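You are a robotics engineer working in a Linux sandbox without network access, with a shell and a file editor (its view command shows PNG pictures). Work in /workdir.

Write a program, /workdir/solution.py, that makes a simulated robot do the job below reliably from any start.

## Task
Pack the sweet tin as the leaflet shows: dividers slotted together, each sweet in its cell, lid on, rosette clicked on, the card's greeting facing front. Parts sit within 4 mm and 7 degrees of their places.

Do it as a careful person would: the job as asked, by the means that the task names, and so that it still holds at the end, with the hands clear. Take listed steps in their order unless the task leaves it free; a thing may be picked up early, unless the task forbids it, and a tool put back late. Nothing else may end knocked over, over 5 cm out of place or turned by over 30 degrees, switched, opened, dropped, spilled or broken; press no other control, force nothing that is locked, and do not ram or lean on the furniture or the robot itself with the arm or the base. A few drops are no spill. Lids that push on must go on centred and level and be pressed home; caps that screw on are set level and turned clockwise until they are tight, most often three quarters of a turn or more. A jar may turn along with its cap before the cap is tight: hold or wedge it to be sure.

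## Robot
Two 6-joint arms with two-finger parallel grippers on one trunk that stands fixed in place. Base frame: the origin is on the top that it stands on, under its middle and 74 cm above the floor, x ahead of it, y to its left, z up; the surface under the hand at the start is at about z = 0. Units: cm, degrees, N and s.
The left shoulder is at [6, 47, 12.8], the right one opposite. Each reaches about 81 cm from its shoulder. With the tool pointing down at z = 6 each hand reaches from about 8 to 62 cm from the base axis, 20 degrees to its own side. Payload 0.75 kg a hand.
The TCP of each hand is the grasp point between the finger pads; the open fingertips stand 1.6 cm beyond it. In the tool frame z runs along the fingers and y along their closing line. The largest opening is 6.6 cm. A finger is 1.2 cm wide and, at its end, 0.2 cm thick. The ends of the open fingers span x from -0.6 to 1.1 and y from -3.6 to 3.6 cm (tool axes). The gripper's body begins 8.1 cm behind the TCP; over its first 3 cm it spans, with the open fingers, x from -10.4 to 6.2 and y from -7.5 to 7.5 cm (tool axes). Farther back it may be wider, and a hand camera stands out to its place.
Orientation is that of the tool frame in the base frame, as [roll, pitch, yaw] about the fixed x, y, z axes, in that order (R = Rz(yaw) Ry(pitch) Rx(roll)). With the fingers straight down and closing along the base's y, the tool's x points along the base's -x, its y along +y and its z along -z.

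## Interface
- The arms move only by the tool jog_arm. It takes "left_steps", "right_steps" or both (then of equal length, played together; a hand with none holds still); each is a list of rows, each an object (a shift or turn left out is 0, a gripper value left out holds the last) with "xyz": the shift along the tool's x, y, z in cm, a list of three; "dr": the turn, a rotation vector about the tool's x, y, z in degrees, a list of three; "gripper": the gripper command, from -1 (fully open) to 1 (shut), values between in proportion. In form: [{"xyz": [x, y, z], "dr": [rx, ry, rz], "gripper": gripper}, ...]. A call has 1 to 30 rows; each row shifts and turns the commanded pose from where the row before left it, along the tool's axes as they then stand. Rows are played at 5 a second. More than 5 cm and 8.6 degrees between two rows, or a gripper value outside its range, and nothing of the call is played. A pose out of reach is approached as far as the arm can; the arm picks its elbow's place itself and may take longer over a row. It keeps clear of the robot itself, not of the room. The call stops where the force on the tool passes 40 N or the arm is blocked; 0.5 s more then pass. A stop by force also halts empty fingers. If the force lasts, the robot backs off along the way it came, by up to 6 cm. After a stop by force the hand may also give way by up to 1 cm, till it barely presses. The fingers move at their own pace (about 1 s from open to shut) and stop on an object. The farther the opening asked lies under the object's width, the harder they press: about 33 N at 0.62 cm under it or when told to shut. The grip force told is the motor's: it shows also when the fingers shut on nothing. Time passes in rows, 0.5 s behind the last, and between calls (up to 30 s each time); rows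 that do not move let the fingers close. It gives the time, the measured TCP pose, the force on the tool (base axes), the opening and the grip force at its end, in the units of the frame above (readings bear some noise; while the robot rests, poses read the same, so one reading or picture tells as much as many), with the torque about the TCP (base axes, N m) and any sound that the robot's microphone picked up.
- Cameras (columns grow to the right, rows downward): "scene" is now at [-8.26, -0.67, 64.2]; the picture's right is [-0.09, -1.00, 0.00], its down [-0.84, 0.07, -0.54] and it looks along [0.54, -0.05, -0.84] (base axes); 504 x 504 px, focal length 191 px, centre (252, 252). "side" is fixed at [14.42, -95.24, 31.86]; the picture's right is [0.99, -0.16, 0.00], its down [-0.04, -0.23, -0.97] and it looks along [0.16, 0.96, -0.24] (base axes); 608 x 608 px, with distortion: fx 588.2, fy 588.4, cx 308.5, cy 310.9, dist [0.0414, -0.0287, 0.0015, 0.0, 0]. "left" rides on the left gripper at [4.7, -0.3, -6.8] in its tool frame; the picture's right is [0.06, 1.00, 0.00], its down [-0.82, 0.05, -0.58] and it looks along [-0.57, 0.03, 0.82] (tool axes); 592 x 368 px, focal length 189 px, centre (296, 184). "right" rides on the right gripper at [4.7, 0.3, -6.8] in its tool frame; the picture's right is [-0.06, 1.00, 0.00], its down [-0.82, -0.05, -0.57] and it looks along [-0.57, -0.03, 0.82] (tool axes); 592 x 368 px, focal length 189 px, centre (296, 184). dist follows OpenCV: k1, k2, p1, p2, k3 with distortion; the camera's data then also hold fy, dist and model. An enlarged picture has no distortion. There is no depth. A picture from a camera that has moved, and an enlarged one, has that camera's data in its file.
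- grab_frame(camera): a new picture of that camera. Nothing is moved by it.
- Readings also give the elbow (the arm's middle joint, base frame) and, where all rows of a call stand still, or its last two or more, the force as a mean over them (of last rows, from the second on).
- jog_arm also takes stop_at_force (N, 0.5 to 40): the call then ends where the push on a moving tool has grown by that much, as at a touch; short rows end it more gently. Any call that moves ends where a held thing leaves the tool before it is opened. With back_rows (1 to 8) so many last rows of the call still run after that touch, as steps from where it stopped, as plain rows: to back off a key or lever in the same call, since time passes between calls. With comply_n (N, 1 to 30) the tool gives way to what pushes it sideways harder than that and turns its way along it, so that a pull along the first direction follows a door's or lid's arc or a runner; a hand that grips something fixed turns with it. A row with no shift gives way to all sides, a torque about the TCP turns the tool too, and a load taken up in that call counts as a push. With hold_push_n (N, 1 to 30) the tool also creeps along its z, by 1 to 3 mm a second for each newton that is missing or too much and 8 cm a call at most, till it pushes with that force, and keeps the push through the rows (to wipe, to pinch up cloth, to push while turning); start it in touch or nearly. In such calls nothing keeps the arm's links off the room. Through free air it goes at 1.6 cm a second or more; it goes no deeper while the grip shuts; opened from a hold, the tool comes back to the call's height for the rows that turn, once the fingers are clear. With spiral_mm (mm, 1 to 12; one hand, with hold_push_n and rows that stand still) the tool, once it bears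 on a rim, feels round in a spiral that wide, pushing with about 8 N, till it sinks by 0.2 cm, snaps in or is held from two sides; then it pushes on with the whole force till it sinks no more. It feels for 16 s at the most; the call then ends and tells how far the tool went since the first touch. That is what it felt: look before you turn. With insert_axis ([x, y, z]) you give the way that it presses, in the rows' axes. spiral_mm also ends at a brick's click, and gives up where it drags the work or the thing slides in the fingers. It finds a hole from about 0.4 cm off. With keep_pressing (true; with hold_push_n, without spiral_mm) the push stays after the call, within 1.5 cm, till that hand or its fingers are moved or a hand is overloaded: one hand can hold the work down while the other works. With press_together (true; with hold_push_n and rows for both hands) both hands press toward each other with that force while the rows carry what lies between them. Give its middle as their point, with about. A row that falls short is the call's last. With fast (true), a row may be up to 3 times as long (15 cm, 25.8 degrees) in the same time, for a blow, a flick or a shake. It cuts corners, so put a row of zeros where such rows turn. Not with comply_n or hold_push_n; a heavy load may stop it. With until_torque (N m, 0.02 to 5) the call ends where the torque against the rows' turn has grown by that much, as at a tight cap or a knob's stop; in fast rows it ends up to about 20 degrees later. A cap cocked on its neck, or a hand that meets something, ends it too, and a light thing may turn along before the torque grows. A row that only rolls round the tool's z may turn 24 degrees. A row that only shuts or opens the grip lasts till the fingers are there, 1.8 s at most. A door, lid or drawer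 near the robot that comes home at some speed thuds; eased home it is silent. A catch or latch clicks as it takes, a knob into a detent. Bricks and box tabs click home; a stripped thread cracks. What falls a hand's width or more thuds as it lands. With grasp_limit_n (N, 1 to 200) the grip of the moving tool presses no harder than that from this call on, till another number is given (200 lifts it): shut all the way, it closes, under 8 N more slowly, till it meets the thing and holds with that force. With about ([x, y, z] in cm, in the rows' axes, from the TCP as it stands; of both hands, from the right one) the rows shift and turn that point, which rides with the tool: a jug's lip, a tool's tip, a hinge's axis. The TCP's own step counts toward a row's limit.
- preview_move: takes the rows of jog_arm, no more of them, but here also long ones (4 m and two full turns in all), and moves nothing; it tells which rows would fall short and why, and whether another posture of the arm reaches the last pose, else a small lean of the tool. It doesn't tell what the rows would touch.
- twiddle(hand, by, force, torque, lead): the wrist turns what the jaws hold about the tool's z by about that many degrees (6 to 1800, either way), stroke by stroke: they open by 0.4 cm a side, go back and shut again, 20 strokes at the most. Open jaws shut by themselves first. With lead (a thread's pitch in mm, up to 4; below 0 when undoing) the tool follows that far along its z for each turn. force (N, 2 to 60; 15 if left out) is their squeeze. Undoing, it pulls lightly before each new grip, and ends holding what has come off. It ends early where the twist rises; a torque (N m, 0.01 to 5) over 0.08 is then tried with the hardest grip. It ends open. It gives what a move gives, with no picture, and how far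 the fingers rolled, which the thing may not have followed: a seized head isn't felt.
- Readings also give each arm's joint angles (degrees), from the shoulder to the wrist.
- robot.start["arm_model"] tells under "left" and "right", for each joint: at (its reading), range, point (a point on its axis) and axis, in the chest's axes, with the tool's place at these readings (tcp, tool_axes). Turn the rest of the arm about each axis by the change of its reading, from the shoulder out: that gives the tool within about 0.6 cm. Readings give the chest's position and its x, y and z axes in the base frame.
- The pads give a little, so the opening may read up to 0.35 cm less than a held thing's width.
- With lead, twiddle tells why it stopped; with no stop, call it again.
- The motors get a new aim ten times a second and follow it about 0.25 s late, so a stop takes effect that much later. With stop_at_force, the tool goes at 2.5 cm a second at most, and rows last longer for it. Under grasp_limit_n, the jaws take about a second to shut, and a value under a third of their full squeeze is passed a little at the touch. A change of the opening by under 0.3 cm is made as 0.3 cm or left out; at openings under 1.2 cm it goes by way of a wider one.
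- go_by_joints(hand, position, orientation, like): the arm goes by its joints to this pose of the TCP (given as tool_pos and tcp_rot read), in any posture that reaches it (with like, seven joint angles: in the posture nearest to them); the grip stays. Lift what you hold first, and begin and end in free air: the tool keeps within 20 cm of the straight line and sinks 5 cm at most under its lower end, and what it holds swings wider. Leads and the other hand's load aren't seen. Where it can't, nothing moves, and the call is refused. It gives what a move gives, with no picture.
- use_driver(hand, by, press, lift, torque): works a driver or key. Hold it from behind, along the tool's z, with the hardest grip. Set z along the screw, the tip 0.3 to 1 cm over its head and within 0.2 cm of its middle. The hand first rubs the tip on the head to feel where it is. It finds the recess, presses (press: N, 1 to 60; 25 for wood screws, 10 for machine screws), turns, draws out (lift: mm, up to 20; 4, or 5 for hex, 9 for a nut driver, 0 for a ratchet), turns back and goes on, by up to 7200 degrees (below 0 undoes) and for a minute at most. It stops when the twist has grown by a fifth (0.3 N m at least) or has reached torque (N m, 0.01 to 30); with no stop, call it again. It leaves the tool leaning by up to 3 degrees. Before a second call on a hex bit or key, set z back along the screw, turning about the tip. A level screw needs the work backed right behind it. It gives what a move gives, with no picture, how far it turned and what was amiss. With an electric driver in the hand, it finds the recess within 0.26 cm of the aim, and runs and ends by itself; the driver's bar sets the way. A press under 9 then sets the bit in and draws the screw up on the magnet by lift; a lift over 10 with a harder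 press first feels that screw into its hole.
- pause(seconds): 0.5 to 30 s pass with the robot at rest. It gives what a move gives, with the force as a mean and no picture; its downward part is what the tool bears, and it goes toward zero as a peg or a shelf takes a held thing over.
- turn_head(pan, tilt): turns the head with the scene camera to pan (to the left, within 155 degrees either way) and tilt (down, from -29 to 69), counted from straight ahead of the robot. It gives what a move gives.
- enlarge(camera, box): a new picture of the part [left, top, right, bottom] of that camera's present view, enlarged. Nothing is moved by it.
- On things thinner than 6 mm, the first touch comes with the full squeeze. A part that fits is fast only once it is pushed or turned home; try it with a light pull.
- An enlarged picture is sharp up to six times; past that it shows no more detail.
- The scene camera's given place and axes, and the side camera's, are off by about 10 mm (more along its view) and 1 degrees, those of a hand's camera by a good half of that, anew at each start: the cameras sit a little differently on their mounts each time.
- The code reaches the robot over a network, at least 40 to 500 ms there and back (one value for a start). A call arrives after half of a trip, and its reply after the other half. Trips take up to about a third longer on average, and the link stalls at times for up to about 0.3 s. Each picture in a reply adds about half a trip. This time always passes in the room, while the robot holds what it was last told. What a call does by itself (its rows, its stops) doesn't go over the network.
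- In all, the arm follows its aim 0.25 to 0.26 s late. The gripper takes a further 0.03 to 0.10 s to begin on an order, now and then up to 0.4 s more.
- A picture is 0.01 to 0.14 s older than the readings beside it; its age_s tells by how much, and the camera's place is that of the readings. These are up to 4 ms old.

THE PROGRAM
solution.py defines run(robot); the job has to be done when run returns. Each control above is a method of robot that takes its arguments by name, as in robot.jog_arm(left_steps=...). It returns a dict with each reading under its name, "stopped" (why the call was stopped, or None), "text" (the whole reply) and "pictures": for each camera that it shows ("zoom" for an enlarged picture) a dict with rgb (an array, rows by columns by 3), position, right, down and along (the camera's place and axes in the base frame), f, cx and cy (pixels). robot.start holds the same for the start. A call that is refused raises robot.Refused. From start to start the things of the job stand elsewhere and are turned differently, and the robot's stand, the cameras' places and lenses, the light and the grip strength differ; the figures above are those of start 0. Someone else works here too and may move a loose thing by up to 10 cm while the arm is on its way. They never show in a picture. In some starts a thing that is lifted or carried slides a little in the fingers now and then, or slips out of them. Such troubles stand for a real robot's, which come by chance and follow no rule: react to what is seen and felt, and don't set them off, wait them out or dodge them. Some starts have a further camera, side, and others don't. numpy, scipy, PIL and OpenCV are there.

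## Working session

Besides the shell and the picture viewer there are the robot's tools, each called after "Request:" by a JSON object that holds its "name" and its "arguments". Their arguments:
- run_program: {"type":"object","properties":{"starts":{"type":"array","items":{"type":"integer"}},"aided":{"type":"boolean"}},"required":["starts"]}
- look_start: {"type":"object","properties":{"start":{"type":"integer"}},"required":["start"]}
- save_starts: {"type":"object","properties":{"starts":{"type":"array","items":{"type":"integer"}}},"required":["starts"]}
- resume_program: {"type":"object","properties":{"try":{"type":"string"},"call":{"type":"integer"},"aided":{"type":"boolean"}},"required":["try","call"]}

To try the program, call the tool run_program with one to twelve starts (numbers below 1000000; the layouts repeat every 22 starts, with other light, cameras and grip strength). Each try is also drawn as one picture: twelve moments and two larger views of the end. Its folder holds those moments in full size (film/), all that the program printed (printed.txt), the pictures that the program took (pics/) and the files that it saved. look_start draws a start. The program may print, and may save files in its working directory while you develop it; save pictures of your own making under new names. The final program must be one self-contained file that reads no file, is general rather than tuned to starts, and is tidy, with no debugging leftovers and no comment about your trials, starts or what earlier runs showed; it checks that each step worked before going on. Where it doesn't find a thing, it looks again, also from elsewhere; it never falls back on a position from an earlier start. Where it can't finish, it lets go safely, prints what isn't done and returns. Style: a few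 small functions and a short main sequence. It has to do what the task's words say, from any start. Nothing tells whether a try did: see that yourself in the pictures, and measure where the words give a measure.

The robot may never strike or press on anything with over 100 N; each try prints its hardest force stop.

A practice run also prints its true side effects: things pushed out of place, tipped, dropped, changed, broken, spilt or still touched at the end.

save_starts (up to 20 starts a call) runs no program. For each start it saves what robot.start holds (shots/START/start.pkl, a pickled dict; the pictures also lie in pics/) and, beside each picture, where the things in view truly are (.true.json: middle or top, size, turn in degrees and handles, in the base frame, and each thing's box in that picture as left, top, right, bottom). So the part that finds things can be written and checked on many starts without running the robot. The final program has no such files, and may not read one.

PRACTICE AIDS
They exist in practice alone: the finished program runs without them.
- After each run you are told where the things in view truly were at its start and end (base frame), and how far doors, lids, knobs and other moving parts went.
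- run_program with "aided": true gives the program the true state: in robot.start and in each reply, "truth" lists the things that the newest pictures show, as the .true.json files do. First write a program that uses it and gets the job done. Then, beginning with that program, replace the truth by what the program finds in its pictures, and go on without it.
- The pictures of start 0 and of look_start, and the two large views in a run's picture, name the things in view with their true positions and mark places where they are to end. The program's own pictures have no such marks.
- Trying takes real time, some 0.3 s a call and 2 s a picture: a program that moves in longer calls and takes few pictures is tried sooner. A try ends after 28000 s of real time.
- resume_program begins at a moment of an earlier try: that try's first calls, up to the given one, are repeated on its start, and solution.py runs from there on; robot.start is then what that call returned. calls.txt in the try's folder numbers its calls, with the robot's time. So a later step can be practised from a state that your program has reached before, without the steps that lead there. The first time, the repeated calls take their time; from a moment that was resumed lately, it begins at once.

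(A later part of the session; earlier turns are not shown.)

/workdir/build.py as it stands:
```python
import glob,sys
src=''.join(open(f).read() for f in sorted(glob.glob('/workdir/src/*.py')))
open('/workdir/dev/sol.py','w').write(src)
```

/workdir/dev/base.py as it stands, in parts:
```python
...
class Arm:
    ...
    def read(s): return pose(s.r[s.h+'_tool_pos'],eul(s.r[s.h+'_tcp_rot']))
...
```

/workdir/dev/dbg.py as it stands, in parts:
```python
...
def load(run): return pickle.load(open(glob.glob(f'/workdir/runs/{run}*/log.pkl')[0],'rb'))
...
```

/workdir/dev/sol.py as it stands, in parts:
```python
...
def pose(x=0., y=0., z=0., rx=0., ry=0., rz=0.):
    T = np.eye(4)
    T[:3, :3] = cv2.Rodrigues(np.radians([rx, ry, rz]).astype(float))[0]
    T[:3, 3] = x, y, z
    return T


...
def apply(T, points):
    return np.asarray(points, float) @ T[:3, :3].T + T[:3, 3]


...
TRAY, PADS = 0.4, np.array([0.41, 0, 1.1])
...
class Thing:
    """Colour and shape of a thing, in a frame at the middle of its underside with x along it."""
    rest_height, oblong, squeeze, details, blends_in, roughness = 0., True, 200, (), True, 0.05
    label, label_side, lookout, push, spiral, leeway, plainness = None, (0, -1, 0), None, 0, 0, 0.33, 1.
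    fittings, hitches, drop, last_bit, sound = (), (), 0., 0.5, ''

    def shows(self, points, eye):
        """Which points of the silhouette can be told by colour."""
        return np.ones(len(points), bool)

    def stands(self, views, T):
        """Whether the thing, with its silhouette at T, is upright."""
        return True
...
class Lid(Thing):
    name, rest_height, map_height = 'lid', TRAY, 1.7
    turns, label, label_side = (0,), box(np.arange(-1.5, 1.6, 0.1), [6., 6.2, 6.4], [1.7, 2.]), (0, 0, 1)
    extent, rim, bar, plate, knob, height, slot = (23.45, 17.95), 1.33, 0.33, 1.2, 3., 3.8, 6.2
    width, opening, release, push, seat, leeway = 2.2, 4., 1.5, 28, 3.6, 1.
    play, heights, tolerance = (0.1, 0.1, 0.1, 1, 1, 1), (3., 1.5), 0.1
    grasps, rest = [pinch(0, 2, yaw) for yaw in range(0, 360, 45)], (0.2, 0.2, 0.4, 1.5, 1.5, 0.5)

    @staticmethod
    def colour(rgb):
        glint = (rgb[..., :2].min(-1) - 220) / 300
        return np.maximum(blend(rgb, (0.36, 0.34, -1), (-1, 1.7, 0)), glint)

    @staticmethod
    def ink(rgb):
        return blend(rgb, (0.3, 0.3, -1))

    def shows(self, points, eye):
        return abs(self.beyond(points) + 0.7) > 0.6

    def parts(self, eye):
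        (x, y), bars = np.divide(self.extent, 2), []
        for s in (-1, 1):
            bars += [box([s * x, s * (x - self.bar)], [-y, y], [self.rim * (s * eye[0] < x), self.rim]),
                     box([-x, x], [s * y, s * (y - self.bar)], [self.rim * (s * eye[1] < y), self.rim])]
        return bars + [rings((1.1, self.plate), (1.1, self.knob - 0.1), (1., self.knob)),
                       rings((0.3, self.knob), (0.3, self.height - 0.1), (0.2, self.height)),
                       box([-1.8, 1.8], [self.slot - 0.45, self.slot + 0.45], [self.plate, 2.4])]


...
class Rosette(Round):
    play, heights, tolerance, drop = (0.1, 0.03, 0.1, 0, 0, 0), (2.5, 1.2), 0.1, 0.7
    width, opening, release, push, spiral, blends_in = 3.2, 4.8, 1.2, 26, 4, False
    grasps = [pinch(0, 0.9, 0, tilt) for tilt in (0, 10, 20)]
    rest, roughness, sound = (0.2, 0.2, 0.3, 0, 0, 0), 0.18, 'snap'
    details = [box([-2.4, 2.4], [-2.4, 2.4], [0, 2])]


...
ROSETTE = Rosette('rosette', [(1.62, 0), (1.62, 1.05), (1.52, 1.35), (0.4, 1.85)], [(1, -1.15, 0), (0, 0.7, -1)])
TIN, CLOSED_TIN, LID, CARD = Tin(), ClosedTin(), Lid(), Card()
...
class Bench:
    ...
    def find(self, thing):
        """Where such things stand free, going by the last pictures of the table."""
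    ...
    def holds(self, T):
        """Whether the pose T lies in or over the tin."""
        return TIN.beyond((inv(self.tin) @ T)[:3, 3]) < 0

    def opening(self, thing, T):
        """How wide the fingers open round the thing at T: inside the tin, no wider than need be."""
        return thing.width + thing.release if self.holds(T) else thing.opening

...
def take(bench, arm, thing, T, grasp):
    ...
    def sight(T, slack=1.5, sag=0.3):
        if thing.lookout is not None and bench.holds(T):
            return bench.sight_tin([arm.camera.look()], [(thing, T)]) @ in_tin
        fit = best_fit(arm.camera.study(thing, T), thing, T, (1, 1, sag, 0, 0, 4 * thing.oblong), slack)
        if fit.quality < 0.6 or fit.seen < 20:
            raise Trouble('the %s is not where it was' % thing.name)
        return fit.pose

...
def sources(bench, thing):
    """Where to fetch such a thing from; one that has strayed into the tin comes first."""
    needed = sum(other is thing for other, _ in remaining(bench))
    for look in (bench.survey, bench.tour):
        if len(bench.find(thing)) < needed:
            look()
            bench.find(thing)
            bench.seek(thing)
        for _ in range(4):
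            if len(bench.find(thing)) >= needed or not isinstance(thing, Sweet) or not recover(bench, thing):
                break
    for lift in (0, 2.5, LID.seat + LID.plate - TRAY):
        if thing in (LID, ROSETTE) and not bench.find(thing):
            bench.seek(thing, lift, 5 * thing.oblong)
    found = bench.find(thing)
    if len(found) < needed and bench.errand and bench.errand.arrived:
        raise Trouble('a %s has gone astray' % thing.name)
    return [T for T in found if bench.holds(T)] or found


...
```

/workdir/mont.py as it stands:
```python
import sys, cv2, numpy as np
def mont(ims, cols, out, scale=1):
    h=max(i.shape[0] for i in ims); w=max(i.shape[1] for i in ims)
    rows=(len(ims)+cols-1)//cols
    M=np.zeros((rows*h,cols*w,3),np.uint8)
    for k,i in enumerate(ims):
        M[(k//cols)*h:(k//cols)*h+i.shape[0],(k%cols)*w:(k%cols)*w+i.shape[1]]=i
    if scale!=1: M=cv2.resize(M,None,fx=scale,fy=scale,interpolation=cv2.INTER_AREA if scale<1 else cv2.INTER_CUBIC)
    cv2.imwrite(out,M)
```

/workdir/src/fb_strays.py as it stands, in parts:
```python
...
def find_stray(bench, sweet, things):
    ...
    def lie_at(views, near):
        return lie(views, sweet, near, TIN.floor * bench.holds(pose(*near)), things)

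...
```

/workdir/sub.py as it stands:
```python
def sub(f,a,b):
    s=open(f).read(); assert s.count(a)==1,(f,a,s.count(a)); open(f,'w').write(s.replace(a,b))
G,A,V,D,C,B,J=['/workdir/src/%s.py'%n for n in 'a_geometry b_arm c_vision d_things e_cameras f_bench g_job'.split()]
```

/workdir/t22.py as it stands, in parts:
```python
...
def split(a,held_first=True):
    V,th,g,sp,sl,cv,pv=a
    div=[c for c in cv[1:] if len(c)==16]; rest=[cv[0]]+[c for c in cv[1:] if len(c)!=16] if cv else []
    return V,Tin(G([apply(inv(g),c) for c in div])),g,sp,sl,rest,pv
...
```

View /workdir/runs/042_start89/drops.png

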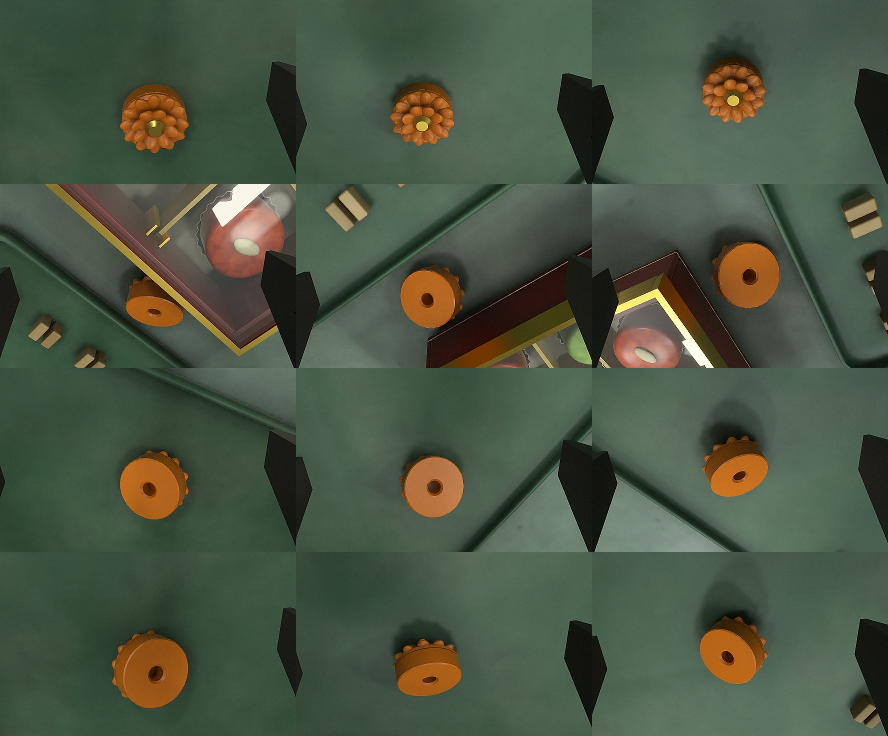

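```bash
cd /workdir; cat dev/dbg.py; cat runs/042_start89/printed.txt | cut -c1-220 | head -120
```

```text
from sol import *
import pickle, json, glob, sys
sys.path.insert(0,'/workdir')
from mont import mont
np.set_printoptions(precision=2,suppress=True,linewidth=180)
def bgr(view,scale=1): return cv2.resize(np.clip(view.rgb[...,::-1],0,255).astype(np.uint8),None,fx=scale,fy=scale,interpolation=cv2.INTER_CUBIC)
def dot(im,p,c,scale,r=1): cv2.circle(im,tuple(np.round((p+.5)*scale-.5).astype(int).tolist()),r,c,-1)
def draw(view,fit=None,scale=1,im=None):
    if im is None: im=bgr(view,scale)
    for t in getattr(fit,'traces',[]):
        if t.view is view:
            for p,e in zip(view.pixels(apply(fit.pose,t.points)),t.misses(fit.pose)): dot(im,p,(0,255,0) if abs(e)<.6 else (255,255,0) if e>0 else (255,0,255),scale,0 if scale<2 else 1)
    return im
def draw_model(view,thing,T,scale=1,im=None,c=(255,0,0)):
    if im is None: im=bgr(view,scale)
    P=np.vstack([outline(view,m.parts((inv(T)@view.place)[:3,3]),T)[0] for m in (thing,*thing.fittings)])
    for p in view.pixels(apply(T,P)): dot(im,p,c,scale,0 if scale<2 else 1)
    return im
def truth(n):
    T={}
    for f in glob.glob(f'/workdir/shots/{n%22}/pics/*.true.json'):
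        for t in json.load(open(f))['things']: T[(t['name'],tuple(t['centre']))]=t
    return list(T.values())
def load(run): return pickle.load(open(glob.glob(f'/workdir/runs/{run}*/log.pkl')[0],'rb'))
def scene_views(n):
    log=load(f'007_start{n}'); P=[list(r['pictures'].values())[0] for k,_,r,_ in log if k in('grab_frame','enlarge')]
    S=Camera(None); V=[S.view(p) for p in P]
    c=search(V[:1],TIN,(30,0),(22,25),cell=.3); S.balance(V[0],c[0]); V=[S.view(p) for p in P]
    f=Fit(V[1:],TIN,c[0],FREE,1.5); S.levelling=on_table(f.pose)@inv(f.pose)
    return [S.view(p) for p in P],on_table(f.pose),f
def sdf(view,parts,T,px):
    out=[]
    for p in parts:
        c=in_front(apply(inv(view.place)@T,p))
        if len(c)<3: continue
        a=view.project(c); a=a[cv2.convexHull(a.astype(np.float32),returnPoints=False)[:,0]]
        d=np.roll(a,-1,0)-a; n=d[:,::-1]*[1,-1]/(norm(d,axis=1)[:,None]+1e-9)
        out.append((px@n.T-(a*n).sum(1)).max(1))
    return np.min(out,0)
def shape_fit(groups,make,p0,spread,rounds=4,slack=.6,ps=.3):
    """groups: list of [views, pose]"""
    p0=np.array(p0,float); p=p0.copy(); n=len(p); T0=[g[1] for g in groups]; X=np.zeros((len(groups),6))
    for it in range(rounds):
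        th=make(*p); data=[]; fits=[]
        for g,(V,T) in enumerate(groups):
            T=T0[g]@pose(*X[g]); f=Fit(V,th,T,np.zeros(6),slack); fits.append(f)
            for v in V:
                P,N=outline(v,th.parts((inv(T)@v.place)[:3,3]),T); u=th.shows(P,(inv(T)@v.place)[:3,3]); P,N=P[u],N[u]
                if len(P)==0: continue
                px=v.pixels(apply(T,P)); off,_=find_edges(v,px,N,th,max(3,int(slack/2**it*v.f/norm((inv(T)@v.place)[:3,3])))); ok=np.isfinite(off)
                data.append((g,v,(px+N*off[:,None])[ok]))
        def fun(z):
            th=make(*(p0+z[:n])); return np.concatenate([sdf(v,th.parts((inv(T0[g])@v.place)[:3,3]),T0[g]@pose(*z[n+6*g:n+6*g+6]),px) for g,v,px in data])
        z,A=least_squares(fun,np.r_[p-p0,X.ravel()],np.r_[np.ones(n)*ps,np.tile(np.maximum(spread,1e-3),len(groups))],max(1.5,8/2**it),4)
        p=p0+z[:n]; X=z[n:].reshape(-1,6); r=fun(z)
    print('shape',np.round(p,3).tolist(),len(r),(abs(r)<1.5).mean().round(2),r[abs(r)<1.5].std().round(2))
    return make(*p),[T@pose(*x) for T,x in zip(T0,X)]
def mosaics():
    for d in sorted(glob.glob('/workdir/runs/014_*')+glob.glob('/workdir/runs/007_*'),key=lambda d:int(d.split('start')[1])):
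        log=pickle.load(open(d+'/log.pkl','rb'))
        yield int(d.split('start')[1]),[list(r['pictures'].values())[0] for k,_,r,_ in log if k in('grab_frame','enlarge')],d
import sol, os
TR={'n':0,'on':True}
def keep(v):
    if not hasattr(v,'file') or not os.path.exists(f'fits/{v.file}'):
        TR['v']=TR.get('v',0)+1; v.file=f"v{TR['v']}.png"; cv2.imwrite('fits/'+v.file,v.rgb.round().clip(0,255).astype(np.uint8),[cv2.IMWRITE_PNG_COMPRESSION,1])
    return v.file,v.f,v.centre,v.place,v.robot_row
def note(f,views,thing,guess,spread,slack=1.,covers=(),pivot=(0,0,0),enough=0,also=()):
    if not TR['on'] or isinstance(thing,Fingers): return
    TR['n']+=1; os.makedirs('fits',exist_ok=True)
    if len(views)<=3: print(f"  #{TR['n']} {thing.name} q{f.quality:.2f} w{min(f.shares):.2f} n{f.seen} d",twist(inv(guess)@f.pose))
    elif f.quality>.5: print(f"  #{TR['n']} scene {thing.name} q{f.quality:.2f} n{f.seen}",twist(f.pose)[[0,1,2,5]])
    pickle.dump(([keep(v) for v in views],thing.name if not thing.fittings else (thing.name,thing.fittings[0].bodies),guess,spread,slack,list(covers),pivot),open(f"fits/{TR['n']}.pkl",'wb'))
def trace():
    init,best=sol.Fit.__init__,sol.best_fit
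    def new(self,*a,**k):
        init(self,*a,**k); note(self,*a,**k)
    def newbest(*a,**k):
        on=TR['on']; TR['on']=False
        try: f=best(*a,**k)
        finally: TR['on']=on
        note(f,*a,**k); return f
    sol.Fit.__init__=new; sol.best_fit=newbest
def checkpoints(robot):
    persist=sol.persist
    def new(bench,*a):
        persist(bench,*a); views=bench.views; tiles=bench.tiles; bench.views=[]; bench.tiles=[]; loose=bench.loose; bench.loose={}
        W=[(c,c.wide) for c in (bench.scene,*[x.camera for x in bench.arms])]
        for c,_ in W: c.wide=None
        save_state(robot,bench,'s%d'%len(bench.packed)); bench.views=views; bench.tiles=tiles; bench.loose=loose
        for c,w in W: c.wide=w
        sys.stdout.flush()
    sol.persist=new
def go_on(robot,run,k):
    call=int([l for l in open(glob.glob(f'/workdir/runs/{run}*/printed.txt')[0]) if l.startswith(f'STATE s{k} ')][0].split()[3])
    b=load_state(robot,run,f's{k}',call)
    for a in b.arms: a.take(robot.jog_arm(left_steps=[{}]))
    return b
def things(): return {t.name:t for t in (TIN,GlazedTin(),CLOSED_TIN,LID,CARD,LONG,SHORT,ROSETTE,*SWEETS.values())}
def refit(run,k):
    V,name,guess,spread,slack,covers,P=pickle.load(open(glob.glob(f'/workdir/runs/{run}*/fits/{k}.pkl')[0],'rb'))
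    d=glob.glob(f'/workdir/runs/{run}*/fits/')[0]
    W=V; V=[View({'rgb':cv2.imread(d+a) if isinstance(a,str) else a,'f':f,'cx':c[0]+.5,'cy':c[1]+.5},p) for a,f,c,p,*_ in V]
    for v,w in zip(V,W): v.robot_row=w[4] if len(w)>4 else 0
    if isinstance(name,str): th=things()[name]
    elif isinstance(name,tuple): th=(Tin if name[0]=='tin' else GlazedTin)(Grid([])); th.fittings[0].bodies=name[1]
    else: th=Tin(Grid([])); th.fittings[0].bodies=name
    return V,th,guess,spread,slack,covers,P
def show(run,ks,cols=3,scale=1,out='/workdir/v/a.png'):
    ims=[]
    for k in ks:
        a=refit(run,k); f=best_fit(*a)
        for v in a[0]:
            im=draw_model(v,a[1],f.pose,scale); im=draw(v,f,scale,im); cv2.putText(im,f'{k} q{f.quality:.2f}',(5,15),0,.5,(0,255,255)); ims.append(im)
    mont(ims,cols,out)
def save_state(robot,bench,tag,**extra):
    objs=[bench,bench.scene,*bench.arms,*[a.camera for a in bench.arms]]
    for o in objs: o.robot=None
    pickle.dump((bench,extra,TR['n']),open(f'state_{tag}.pkl','wb'))
    for o in objs: o.robot=robot
    print('STATE',tag,'call',len(robot.log)-1+TR.get('base',0),'time',max(a.reply['time'] for a in bench.arms))
def load_state(robot,run,tag,call=0):
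    TR['base']=call
    bench,extra,n=pickle.load(open(glob.glob(f'/workdir/runs/{run}*/state_{tag}.pkl')[0],'rb'))
    for o in [bench,bench.scene,*bench.arms,*[a.camera for a in bench.arms]]: o.robot=robot
    T=things(); bench.packed=[(T[t.name],p) for t,p in bench.packed]; bench.loose={T[t.name]:v for t,v in bench.loose.items()}
    for a in bench.arms: a.load=getattr(a,"load",None); a.command=None; a.heard=""; a.last_held=getattr(a,"last_held",(0,np.zeros(3)))
    bench.tiles=getattr(bench,'tiles',[]); bench.ready=getattr(bench,'ready',True); bench.tried=[]; bench.errand=getattr(bench,'errand',None)
    if bench.errand: bench.errand.thing=T[bench.errand.thing.name]
    return bench
def basin(run,k,amp,n=10,spread=None,slack=None):
    V,th,g,sp,sl,cv,pv=refit(run,k); rng=np.random.default_rng(0)
    sp=sp if spread is None else spread; sl=slack or sl
    f0=Fit(V,th,g,sp,sl,cv,pv); print(k,th.name,'q%.2f'%f0.quality,f0.seen,twist(inv(g)@f0.pose),f0.doubt)
    F=[Fit(V,th,f0.pose@pose(*rng.uniform(-1,1,6)*amp),sp,sl,cv,pv) for _ in range(n)]
    print('   ',' '.join(f'{f.quality*100:.0f}:{apart(th,f.pose,f0.pose):.2f}' for f in F))
import functools
@functools.lru_cache(None)
def pic_files(run):
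    F=sorted([f for f in glob.glob(f'/workdir/runs/{run}*/pics/*.png') if '/000_' not in f],key=lambda f:int(f.split('/')[-1].split('_')[0]))
    K=[i for i,l in enumerate(load(run)) if l[0] in('grab_frame','enlarge')]
    return dict(zip(K,F))
def pic(run,call):
    f=pic_files(run)[call]
    p=json.load(open(f[:-4]+'.json')); p['rgb']=cv2.imread(f)[...,::-1]; return p
def draw_lie(v,th,T,scale=1):
    im=bgr(v,scale); P,N,K=th.skin(); W=apply(T,P); vis=((v.place[:3,3]-W)*(N@T[:3,:3].T)).sum(1)>0
    for p,k in zip(v.pixels(W[vis]),K[vis]): dot(im,p,[(255,0,0),(0,255,255),(255,0,255)][k],scale,1)
    return im
def tip(T): return np.degrees(np.arccos(T[2,2])).round(0), np.degrees(np.arctan2(T[1,2],T[0,2])).round(0)
def show_lies(items,out='/workdir/v/a.png',mask=True,redo=False,scale=.5):
    ims=[]
    for run,k in items:
        V,th,L,near,_,others,s=refit(run,k)
        W=refit(run,k)[0]
        if redo: L,s=lie(W,th,near,_,[(things()[n],T) for n,T in others]); print(run,k,th.name,L[:3,3],tip(L),s.round(1))
        for v in V:
            im=draw_lie(v,th,L); m=np.zeros(v.rgb.shape,np.uint8); m[...,1]=255*(th.colour(v.rgb)>0); m[...,2]=255*(blend(v.rgb,*th.garnish)>0); m[...,0]=255*robot_black(v.rgb)
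            c=v.pixels(L[:3,3]); r=3.6*v.f/norm(L[:3,3]-v.place[:3,3]); M=np.array([[100/r,0,100-c[0]*100/r],[0,100/r,100-c[1]*100/r]])
            im=cv2.warpAffine(bgr(v),M,(200,200),flags=cv2.INTER_AREA); P,N,K=th.skin(); X=apply(L,P); vis=((v.place[:3,3]-X)*(N@L[:3,:3].T)).sum(1)>0
            for p,kk in zip(v.pixels(X[vis])@M[:,:2].T+M[:,2],K[vis]): dot(im,p,[(255,0,0),(0,255,255),(255,0,255)][kk],1,0)
            ims+=[im]+[cv2.warpAffine(m,M,(200,200))]*mask
        ims+=[ims[-1]*0]*((3-len(V))*(1+mask))
    mont(ims,6,out)
0 [array([ 26.  , -43.56,  -0.26,   0.  ,   0.  ,  -0.  ])]
plan rosette right 1.82 [ 26.   -43.56  -0.26   0.     0.    15.  ] [20.38 -2.18  6.6   0.    0.   74.44] [ 0. -0.  0.]
took rosette 3.1 [ 0.08  0.02  0.01  0.17  0.17 -0.17]
landed (36, -30) [ 34.58 -29.22   0.4    0.     0.     0.  ]
1 [array([ 35.6 , -29.64,  -0.16,   0.  ,   0.  ,   0.  ])]
plan rosette right 1.81 [ 35.6  -29.64  -0.16   0.     0.    30.  ] [20.38 -2.18  6.6   0.    0.   74.44] [ 0. -0.  0.]
took rosette 3.04 [-0.08 -0.04 -0.22 -0.01 -0.43 -0.17]
landed (30, -18) [ 25.58 -16.02   0.4    0.     0.     0.  ]
2 [array([ 26.29, -16.23,   0.15,   0.  ,  -0.  ,   0.  ])]
plan rosette right 1.9 [ 26.29 -16.23   0.15   0.    -0.    90.  ] [20.38 -2.18  6.6   0.    0.   74.44] [ 0. -0.  0.]
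took rosette 3.22 [ 0.1   0.   -0.35  0.16 -0.04  0.16]
landed (38, -24) [ 36.98 -23.62   0.4    0.     0.     0.  ]
3 [array([ 38.12, -23.95,  -0.05,   0.  ,   0.  ,  -0.  ])]
plan rosette right 1.82 [ 38.12 -23.95  -0.05   0.     0.    30.  ] [20.38 -2.18  6.6   0.    0.   74.44] [ 0. -0.  0.]
took rosette 3.28 [-0.01 -0.06  0.05 -0.07  0.01 -0.24]
landed (36, -34) [ 35.38 -33.42   0.4    0.     0.     0.  ]
4 [array([20.2 ,  6.05,  2.45, -0.  , -0.  , -0.  ])]
plan rosette left 297.94 [20.2   6.05  2.45 -0.    0.   90.  ] [ 20.38  -2.18   6.6    0.     0.   -75.56] [ 0. -0.  0.]
Traceback (most recent call last):
  File "solution.py", line 6, in run
    try: exp.main(robot)
         ~~~~~~~~^^^^^^^
  File "/workdir/dev/exp.py", line 14, in main
    e=plan(b,ROSETTE,S,STEPS[-2][1]); take(b,e.arm,ROSETTE,e.source,e.grasp); arm=e.arm
                                      ~~~~^^^^^^^^^^^^^^^^^^^^^^^^^^^^^^^^^^
  File "/workdir/dev/sol.py", line 1176, in take
    arm.move(raised(T @ grasp, height), 2. if height else 0.7, 0.15)
    ~~~~~~~~^^^^^^^^^^^^^^^^^^^^^^^^^^^^^^^^^^^^^^^^^^^^^^^^^^^^^^^^
  File "/workdir/dev/sol.py", line 241, in move
    ways = self.play(self.route(goal, pace))
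  File "/workdir/dev/sol.py", line 217, in play
    self.jog(rows[first:first + 30])
    ~~~~~~~~^^^^^^^^^^^^^^^^^^^^^^^^
  File "/workdir/dev/sol.py", line 187, in jog
    raise Trouble('the %s arm fell short: %s' % (self.side, stopped or 'out of reach'))
sol.Trouble: the left arm fell short: stopped in row 6 (left hand): the force on the tool passed its limit at 51 N (the readings are from after the stop); the commanded pose is now the measured one
```

```bash
cd /workdir; python - <<'E'
import glob,re,collections
tot=collections.Counter(); sl=collections.Counter(); rows=[]
for d in sorted(glob.glob('runs/0[234]*_start*')):
    try: L=open(d+'/printed.txt').read().split('\n')
    except: continue
    last=None; ev=[]; took=[]; st=None
    for l in L:
        m=re.match(r'took ([a-z ]+?) [\d.]+ ',l)
        if m: last=m.group(1); took.append(last); st='carry'
        if l.startswith('stage'): st=l[:7]
        if l.startswith('down'): st='down'
        if 'left the tool' in l and l.startswith('TROUBLE'): ev.append((len(took),last,st))
    if ev:
        print(d[5:],len(took),ev)
        for t in took: tot[t]+=1
        for e in ev: sl[e[1]]+=1
print({k:(sl[k],tot[k]) for k in tot})
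E
```

```text
034_start0 18 [(17, 'coconut laddoo', 'stage 0')]
035_start25 11 [(7, 'carrot barfi', 'stage 0')]
035_start40 22 [(18, 'coconut laddoo', 'carry'), (20, 'coconut laddoo', 'carry')]
036_start0 18 [(16, 'coconut laddoo', 'carry'), (17, 'coconut laddoo', 'carry')]
036_start1 21 [(8, 'carrot barfi', 'carry'), (12, 'besan laddoo', 'carry')]
036_start25 23 [(18, 'coconut laddoo', 'carry')]
036_start40 22 [(12, 'besan laddoo', 'carry'), (18, 'coconut laddoo', 'carry')]
037_start46 23 [(15, 'besan laddoo', 'carry'), (17, 'besan laddoo', 'carry')]
038_start48 31 [(8, 'stray', 'carry'), (15, 'stray', 'carry'), (25, 'besan laddoo', 'carry')]
038_start53 22 [(17, 'carrot barfi', 'carry')]
038_start69 24 [(12, 'stray', 'carry')]
039_start71 9 [(7, 'carrot barfi', 'carry')]
040_start71 25 [(18, 'coconut laddoo', 'carry')]
040_start79 24 [(16, 'coconut laddoo', 'carry')]
041_start97 26 [(12, 'besan laddoo', 'carry'), (15, 'pista peda', 'carry'), (23, 'lid', 'carry')]
{'tin': (0, 15), 'long divider': (0, 30), 'short divider': (0, 45), 'carrot barfi': (4, 58), 'besan laddoo': (6, 55), 'pista peda': (1, 34), 'coconut laddoo': (9, 35), 'lid': (1, 8), 'rosette': (0, 4), 'card': (0, 4), 'stray': (3, 31)}
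```

```bash
cd /workdir; python - <<'E'
import glob,re,collections,numpy as np
def nums(s): return [float(x) for x in re.findall(r'-?\d+\.?\d*(?:e-?\d+)?',s)]
R=[]
for d in sorted(glob.glob('runs/03[4-9]_start*')+glob.glob('runs/04[01]_start*')):
    try: L=open(d+'/printed.txt').read().split('\n')
    except: continue
    cur=None; rows=[]
    for l in L:
        m=re.match(r'plan ([a-z ]+?) (left|right) ',l)
        if m: cur=dict(run=d[5:],name=m.group(1),tilt=nums(l.split('[')[-1])[1],held=[],drop=False,took=False); rows.append(cur)
        if cur is None: continue
        if l.startswith('took '+cur['name']): cur['took']=True; cur['w']=nums(l)[0]
        if l.startswith('stand up'): cur=None; continue
        if l.startswith('stage'): cur['held'].append(nums(l.split('held')[1]))
        if 'left the tool' in l and l.startswith('TROUBLE'): cur['drop']=True
    prone=any(r['drop'] for r in rows)
    for r in rows:
        if r['took']: r['prone']=prone; R.append(r)
import pickle; pickle.dump(R,open('/tmp/R.pkl','wb'))
for name in ['carrot barfi','besan laddoo','pista peda','coconut laddoo','long divider','short divider','lid','rosette','card']:
    for prone in (False,True):
        X=[r for r in R if r['name']==name and r['prone']==prone and r['held']]
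        z=sorted(-r['held'][-1][2] for r in X if abs(r['tilt'])<1)
        print(name,prone,len(X),'z',' '.join('%.2f'%v for v in (z if len(z)<45 else z[::3]+z[-4:])))
E
```

```text
carrot barfi False 45 z 3.60 3.66 3.66 3.69 3.69 3.72 3.73 3.79 3.79 3.80 3.82 4.23
carrot barfi True 40 z 2.12 2.12 2.29 2.29 3.65 3.67 3.68 3.71 3.73 3.74 3.76 3.78
besan laddoo False 39 z 3.57 3.61 3.64 3.64 3.65 3.65 3.66 3.66 3.66 3.67 3.67 3.68 3.68 3.69 3.69 3.70 3.70 3.70 3.73 3.73 3.74 3.74 3.74 3.75 3.76 3.76 3.76 3.77 3.77 3.79 3.80 3.82 3.83 3.95
besan laddoo True 34 z 2.09 2.15 2.19 2.20 2.25 2.25 2.26 2.26 2.27 2.28 3.49 3.61 3.61 3.63 3.64 3.64 3.65 3.67 3.68 3.71 3.72 3.72 3.72 3.73 3.73 3.75 3.75 3.75 3.83 3.90 3.95
pista peda False 36 z 3.58 3.65 3.65 3.66 3.68 3.69 3.70 3.70 3.71 3.71 3.72 3.72 3.72 3.73 3.73 3.73 3.74 3.75 3.75 3.76 3.76 3.76 3.76 3.79 3.80 3.80
pista peda True 29 z 2.18 2.19 2.19 2.22 2.24 2.32 2.33 2.35 3.60 3.66 3.67 3.68 3.72 3.72 3.76 3.76 3.76 3.77 3.78 3.85
coconut laddoo False 33 z 3.59 3.66 3.71 3.72 3.75
coconut laddoo True 26 z 2.09 3.66 3.79 3.99
long divider False 34 z 1.39 1.52 1.58 2.45 2.53 2.69 2.75 2.86 2.88 2.91 2.92 2.92 2.93 2.95 2.95 2.95 2.97 2.98 2.98 2.98 2.98 2.99 3.00 3.01 3.01 3.03 3.03 3.04 3.05 3.06 3.07 3.07 3.09 3.12
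long divider True 28 z 2.12 2.43 2.72 2.73 2.86 2.87 2.91 2.95 2.95 2.95 2.95 2.98 2.99 2.99 3.00 3.01 3.01 3.02 3.03 3.07 3.08 3.08 3.09 3.12 3.26 3.29 3.40 3.54
short divider False 51 z 2.41 2.54 2.54 2.55 2.63 2.85 2.88 2.91 2.96 2.99 3.00 3.01 3.01 3.02
short divider True 42 z 2.52 2.60 2.81 2.94 3.02 3.04 3.06 3.07
lid False 9 z 3.04 3.09 3.10 3.11 3.15 3.18 3.19 3.22 3.25
lid True 7 z 2.95 3.08 3.14 3.15 3.16 3.18 3.21
rosette False 8 z 1.97 2.00 2.02 2.04 2.13 2.14 2.14 2.25
rosette True 4 z 1.98 2.02 2.06 2.14
card False 9 z 4.67 4.68 4.69 4.73 4.80 4.81 4.82 4.86
card True 3 z 4.76 4.84
```

```bash
cd /workdir; python - <<'E'
import pickle,numpy as np
from scipy.spatial.transform import Rotation as Ro
R=pickle.load(open('/tmp/R.pkl','rb'))
R=[r for r in R if int(r['run'][:3])>=36]
for name in ['carrot barfi','besan laddoo','pista peda','coconut laddoo','lid','rosette']:
    for prone in (False,True):
        X=[r for r in R if r['name']==name and r['prone']==prone and r['held']]
        def g(h):
            h=np.array(h); p=np.array([-.41,0,-1.1])-h[:3]; return Ro.from_rotvec(h[3:],degrees=True).inv().apply(p)
        z=sorted(g(r['held'][-1])[2] for r in X)
        print(name,prone,len(X),'z',' '.join('%.2f'%v for v in z))
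for r in R:
    if r['drop']: print(r['run'],r['name'],r['tilt'],r['w'])
E
grep -h -B12 'left the tool' runs/041_start97/printed.txt | cut -c1-200 | head -60
```

```text
carrot barfi False 36 z 2.47 2.49 2.50 2.51 2.53 2.53 2.55 2.55 2.56 2.56 2.56 2.56 2.56 2.56 2.57 2.57 2.59 2.59 2.60 2.61 2.62 2.63 2.64 2.64 2.64 2.66 2.66 2.69 2.69 2.69 2.70 2.70 2.70 2.72 2.79 3.13
carrot barfi True 32 z 0.92 1.02 1.02 1.02 1.04 1.05 1.06 1.07 1.12 1.19 1.19 1.19 2.42 2.47 2.50 2.51 2.53 2.55 2.55 2.55 2.56 2.57 2.58 2.58 2.59 2.59 2.61 2.62 2.63 2.66 2.74 2.83
besan laddoo False 33 z 2.47 2.54 2.54 2.55 2.55 2.56 2.56 2.56 2.57 2.57 2.58 2.58 2.59 2.59 2.59 2.60 2.60 2.60 2.62 2.62 2.63 2.63 2.64 2.64 2.65 2.66 2.66 2.67 2.67 2.69 2.70 2.72 2.85
besan laddoo True 28 z 0.99 1.05 1.05 1.09 1.10 1.12 1.15 1.15 1.16 1.16 1.17 1.18 2.39 2.51 2.51 2.53 2.54 2.54 2.55 2.57 2.58 2.61 2.62 2.63 2.65 2.65 2.73 2.85
pista peda False 30 z 2.48 2.55 2.55 2.56 2.56 2.57 2.58 2.58 2.59 2.60 2.61 2.61 2.61 2.62 2.62 2.63 2.63 2.63 2.64 2.64 2.65 2.66 2.66 2.66 2.66 2.66 2.69 2.70 2.70 2.73
pista peda True 23 z 0.99 1.02 1.06 1.08 1.09 1.09 1.12 1.14 1.22 1.23 1.23 1.25 2.50 2.56 2.57 2.58 2.58 2.62 2.66 2.66 2.68 2.71 2.79
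coconut laddoo False 27 z 2.33 2.39 2.45 2.47 2.48 2.49 2.51 2.51 2.51 2.53 2.54 2.55 2.56 2.56 2.56 2.59 2.60 2.61 2.61 2.62 2.65 2.65 2.66 2.66 2.67 2.80 2.85
coconut laddoo True 20 z 0.79 0.89 0.91 0.99 1.00 1.00 1.06 1.06 1.14 1.33 2.45 2.50 2.54 2.56 2.56 2.57 2.57 2.59 2.61 2.89
lid False 9 z 1.94 1.99 2.00 2.01 2.05 2.08 2.09 2.12 2.15
lid True 6 z 1.85 2.04 2.05 2.06 2.08 2.11
rosette False 8 z 0.87 0.90 0.92 0.94 1.03 1.04 1.04 1.15
rosette True 4 z 0.88 0.92 0.96 1.04
036_start0 coconut laddoo -10.0 3.68
036_start0 coconut laddoo -10.0 3.68
036_start1 carrot barfi 20.0 3.66
036_start1 besan laddoo -0.0 3.66
036_start25 coconut laddoo 20.0 3.83
036_start40 besan laddoo -0.0 3.67
036_start40 coconut laddoo -10.0 3.29
037_start46 besan laddoo -0.0 3.41
037_start46 besan laddoo -0.0 3.5
038_start48 besan laddoo -0.0 3.22
038_start53 carrot barfi -0.0 3.47
039_start71 carrot barfi 20.0 3.57
040_start71 coconut laddoo 20.0 3.51
040_start79 coconut laddoo -0.0 3.48
041_start97 besan laddoo -0.0 3.4
041_start97 pista peda 20.0 3.52
041_start97 lid -0.0 2.09
stage 1 miss [-0.15  0.06 -0.01  0.06  0.08  0.12] held [-0.55  0.01 -3.67  0.04 -0.02 -0.03]
down [-0.16  0.02 -0.04  0.04  0.3   0.03] [-0.1, 4.1, -2.2]
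pressed 0
  #185 tin q0.94 w0.90 n622 d [ 0.06 -0.03  0.02 -0.37 -0.45  0.08]
  #186 besan laddoo q0.93 w0.89 n296 d [ 0.06 -0.05 -0.11  0.   -0.    0.  ]
inspect besan laddoo 0.93 [0.96 0.89] [ 0.06 -0.05 -0.11  0.   -0.    0.  ]
STATE s10 call 578 time 787.1
plan besan laddoo left 5.46 [ 27.22  37.4    0.51  -0.    -0.   -30.  ] [ 14.3    2.07   0.6    0.     0.   -29.38] [ 0. -0.  0.]
  #187 besan laddoo q0.92 w0.90 n271 d [ 0.04 -0.09 -0.14  0.   -0.   -0.  ]
  #188 besan laddoo q0.87 w0.83 n263 d [ 0.03  0.03  0.03  0.   -0.   -0.  ]
  #189 besan laddoo q0.87 w0.77 n242 d [-0.02  0.   -0.01 -0.   -0.    0.  ]
took besan laddoo 3.4 [-0.    0.07 -0.06 -0.2  -0.03 -0.12]
TROUBLE the left arm fell short: stopped in row 8 (left hand): the held thing left the tool; the commanded pose is now the measured one
--
stage 1 miss [-0.02 -0.08  0.02 -0.59 -0.03 -0.22] held [-0.29  0.01 -3.68 -0.01  0.01 -0.14]
down [ 0.01 -0.04 -0.03  0.07 -0.02  0.09] [-1.4, 1.7, -2.5]
pressed 0
  #234 tin q0.90 w0.74 n441 d [ 0.05 -0.06  0.03 -0.35 -0.87 -0.04]
  #235 pista peda q1.00 w0.96 n188 d [ 0.08 -0.07 -0.02  0.   -0.    0.  ]
inspect pista peda 1.0 [0.96 0.97] [ 0.08 -0.07 -0.02  0.   -0.    0.  ]
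STATE s12 call 683 time 920.3
plan pista peda left 5.98 [ 35.14  23.19   0.15   0.     0.   -45.  ] [ 19.87  -8.88   0.6    0.     0.   135.61] [ 0. 20.  0.]
  #236 pista peda q0.95 w0.92 n304 d [-0.02 -0.23  0.27  0.    0.    0.  ]
  #237 pista peda q0.90 w0.83 n270 d [ 0.01  0.    0.03 -0.   -0.    0.  ]
  #238 pista peda q0.91 w0.79 n289 d [ 0.    0.03 -0.04 -0.   -0.    0.  ]
took pista peda 3.52 [ 0.05 -0.01 -0.04 -0.06 -0.06 -0.04]
TROUBLE the left arm fell short: stopped in row 30 (left hand): the held thing left the tool; the commanded pose is now the measured one
--
  #389 coconut laddoo q0.95 w0.73 n20 d [-0.18  0.08 -0.    0.   -0.    0.  ]
recheck coconut laddoo True [-0.18  0.08 -0.  ]
  #390 coconut laddoo q0.97 w0.85 n33 d [-0.24 -0.16  0.01  0.   -0.    0.  ]
recheck coconut laddoo True [-0.24 -0.16  0.01]
STATE s17 call 1000 time 1395.0
  #391 scene lid q0.71 n591 [ 38.79 -32.43   0.68  90.65]
  #392 scene lid q0.98 n565 [ 38.84 -32.47   0.58 -89.42]
plan lid right 4.14 [ 38.84 -32.47   0.58  -0.     0.   -89.42] [ 19.91  -0.58   3.6    0.     0.   -89.07] [  -0.   -0. -135.]
  #399 lid q0.91 w0.84 n252 d [ 0.3  -0.31 -0.29 -0.    0.    0.06]
  #400 lid q0.88 w0.83 n266 d [-0.    0.05 -0.04 -0.    0.    0.27]
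  #401 lid q0.91 w0.84 n252 d [-0.04 -0.01  0.05 -0.    0.   -0.43]
took lid 2.09 [-0.02 -0.03  0.04 -0.09  0.09 -0.31]
TROUBLE the right arm fell short: stopped in row 16 (right hand): the held thing left the tool; the commanded pose is now the measured one
```

```bash
cd /workdir; cp dev/exp_full.py dev/exp.py; python - <<'E'
from sub import *
S='/workdir/src/fb_strays.py'
sub(J,'''    for lift in (0, 2.5, LID.seat + LID.plate - TRAY):
        if thing in (LID, ROSETTE) and not bench.find(thing):
            bench.seek''','''    for lift in thing.perches:
        if not bench.find(thing):
            bench.seek''')
sub(D,"    fittings, hitches, drop, last_bit, sound = (), (), 0., 0.5, ''","    fittings, hitches, perches, drop, last_bit, sound = (), (), (), 0., 0.5, ''")
sub(D,"    play, heights, tolerance = (0.1, 0.1, 0.1, 1, 1, 1), (3., 1.5), 0.1\n","    play, heights, tolerance, perches = (0.1, 0.1, 0.1, 1, 1, 1), (3., 1.5), 0.1, (0, 2.5, 4.4)\n")
sub(D,"    rest, roughness, sound = (0.2, 0.2, 0.3, 0, 0, 0), 0.18, 'snap'","    rest, roughness, sound, perches = (0.2, 0.2, 0.3, 0, 0, 0), 0.18, 'snap', [Lid.seat + Lid.plate - TRAY]")
sub(B,'''    def opening(self, thing, T):''','''    def floor(self, T):
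        """The height of what a thing at T stands on."""
        return self.holds(T) * (LID.seat + LID.plate if self.closed else TIN.floor)

    def opening(self, thing, T):''')
sub(B,"        if fit.quality < 0.6 or fit.seen < 20:\n","        if fit.quality < 0.6 or fit.seen < 20 or fit.pose[2, 3] < bench.floor(T) - 0.8:\n")
sub(S,"TIN.floor * bench.holds(pose(*near))","bench.floor(pose(*near))")
E
python build.py; grep -h '^took' runs/04[01]_*/printed.txt | wc -l; python - <<'E'
# lowest z estimates in take
import glob,re
for d in sorted(glob.glob('/workdir/runs/04[01]_start*')):
    z=[]
    for l in open(d+'/printed.txt'):
        m=re.match(r'plan ([a-z ]+?) (left|right) [\d.]+ \[([^\]]*)\]',l)
        if m: z.append((float(m.group(3).split()[2]),m.group(1)))
    print(d[-11:],sorted(z)[:3])
E
cat final.py; cat shim.py
```

```text
182
040_start71 [(-0.34, 'coconut laddoo'), (-0.01, 'rosette'), (0.01, 'pista peda')]
040_start79 [(-0.07, 'rosette'), (-0.05, 'lid'), (-0.02, 'coconut laddoo')]
040_start84 [(-0.16, 'besan laddoo'), (-0.09, 'pista peda'), (-0.01, 'rosette')]
040_start91 [(0.01, 'rosette'), (0.09, 'lid'), (0.1, 'pista peda')]
041_start83 [(0.11, 'rosette'), (0.16, 'pista peda'), (0.21, 'coconut laddoo')]
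041_start88 [(-0.02, 'pista peda'), (0.0, 'lid'), (0.07, 'pista peda')]
041_start89 [(-0.52, 'lid'), (-0.27, 'rosette'), (-0.2, 'pista peda')]
041_start97 [(0.06, 'pista peda'), (0.1, 'pista peda'), (0.13, 'coconut laddoo')]
import glob,re
src=''.join(open(f).read() for f in sorted(glob.glob('/workdir/src/*.py')))
src='\n'.join(l for l in src.split('\n') if not l.rstrip().endswith('#D')).rstrip()+'\n'
open('/workdir/solution.py','w').write(src)
print(len(src.split('\n')),'lines')
import sys; sys.path.insert(0,'/workdir/dev')
from base import Rec
import exp
def run(robot):
    robot=Rec(robot)
    try: exp.main(robot)
    finally: robot.save()
```

```bash
cd /workdir; python - <<'E'
from sub import *
S='/workdir/src/fb_strays.py'
sub(B,'''    def floor(self, T):
        """The height of what a thing at T stands on."""
        return self.holds(T) * (LID.seat + LID.plate if self.closed else TIN.floor)

''','''    def encloses(self, T):
        """Whether the pose T lies under the lid of the closed tin."""
        return self.closed and self.holds(T) and T[2, 3] < LID.seat + 0.4

''')
sub(B,"fit.pose[2, 3] < bench.floor(T) - 0.8:\n","bench.encloses(fit.pose):\n")
sub(S,"bench.floor(pose(*near))","TIN.floor * bench.holds(pose(*near))")
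E
python build.py; python final.py; grep -n 'print\|#D' solution.py; head -12 solution.py
```

```text
1601 lines
494:    colour fills its footprint."""
504:        inside, around = thing.footprint(apply(pose(rz=-yaw), grid))
593:    def footprint(self, points):
693:    def footprint(self, points):
769:    def footprint(self, points):
852:    def footprint(self, points):
1597:        print('Not done, as %s: %s' % (trouble, ', '.join(thing.name for thing, _ in remaining(bench))))
from contextlib import suppress

import cv2
import numpy as np
from scipy.spatial.transform import Rotation

inv, norm = np.linalg.inv, np.linalg.norm


class Trouble(Exception):
    """A step did not work out."""
```

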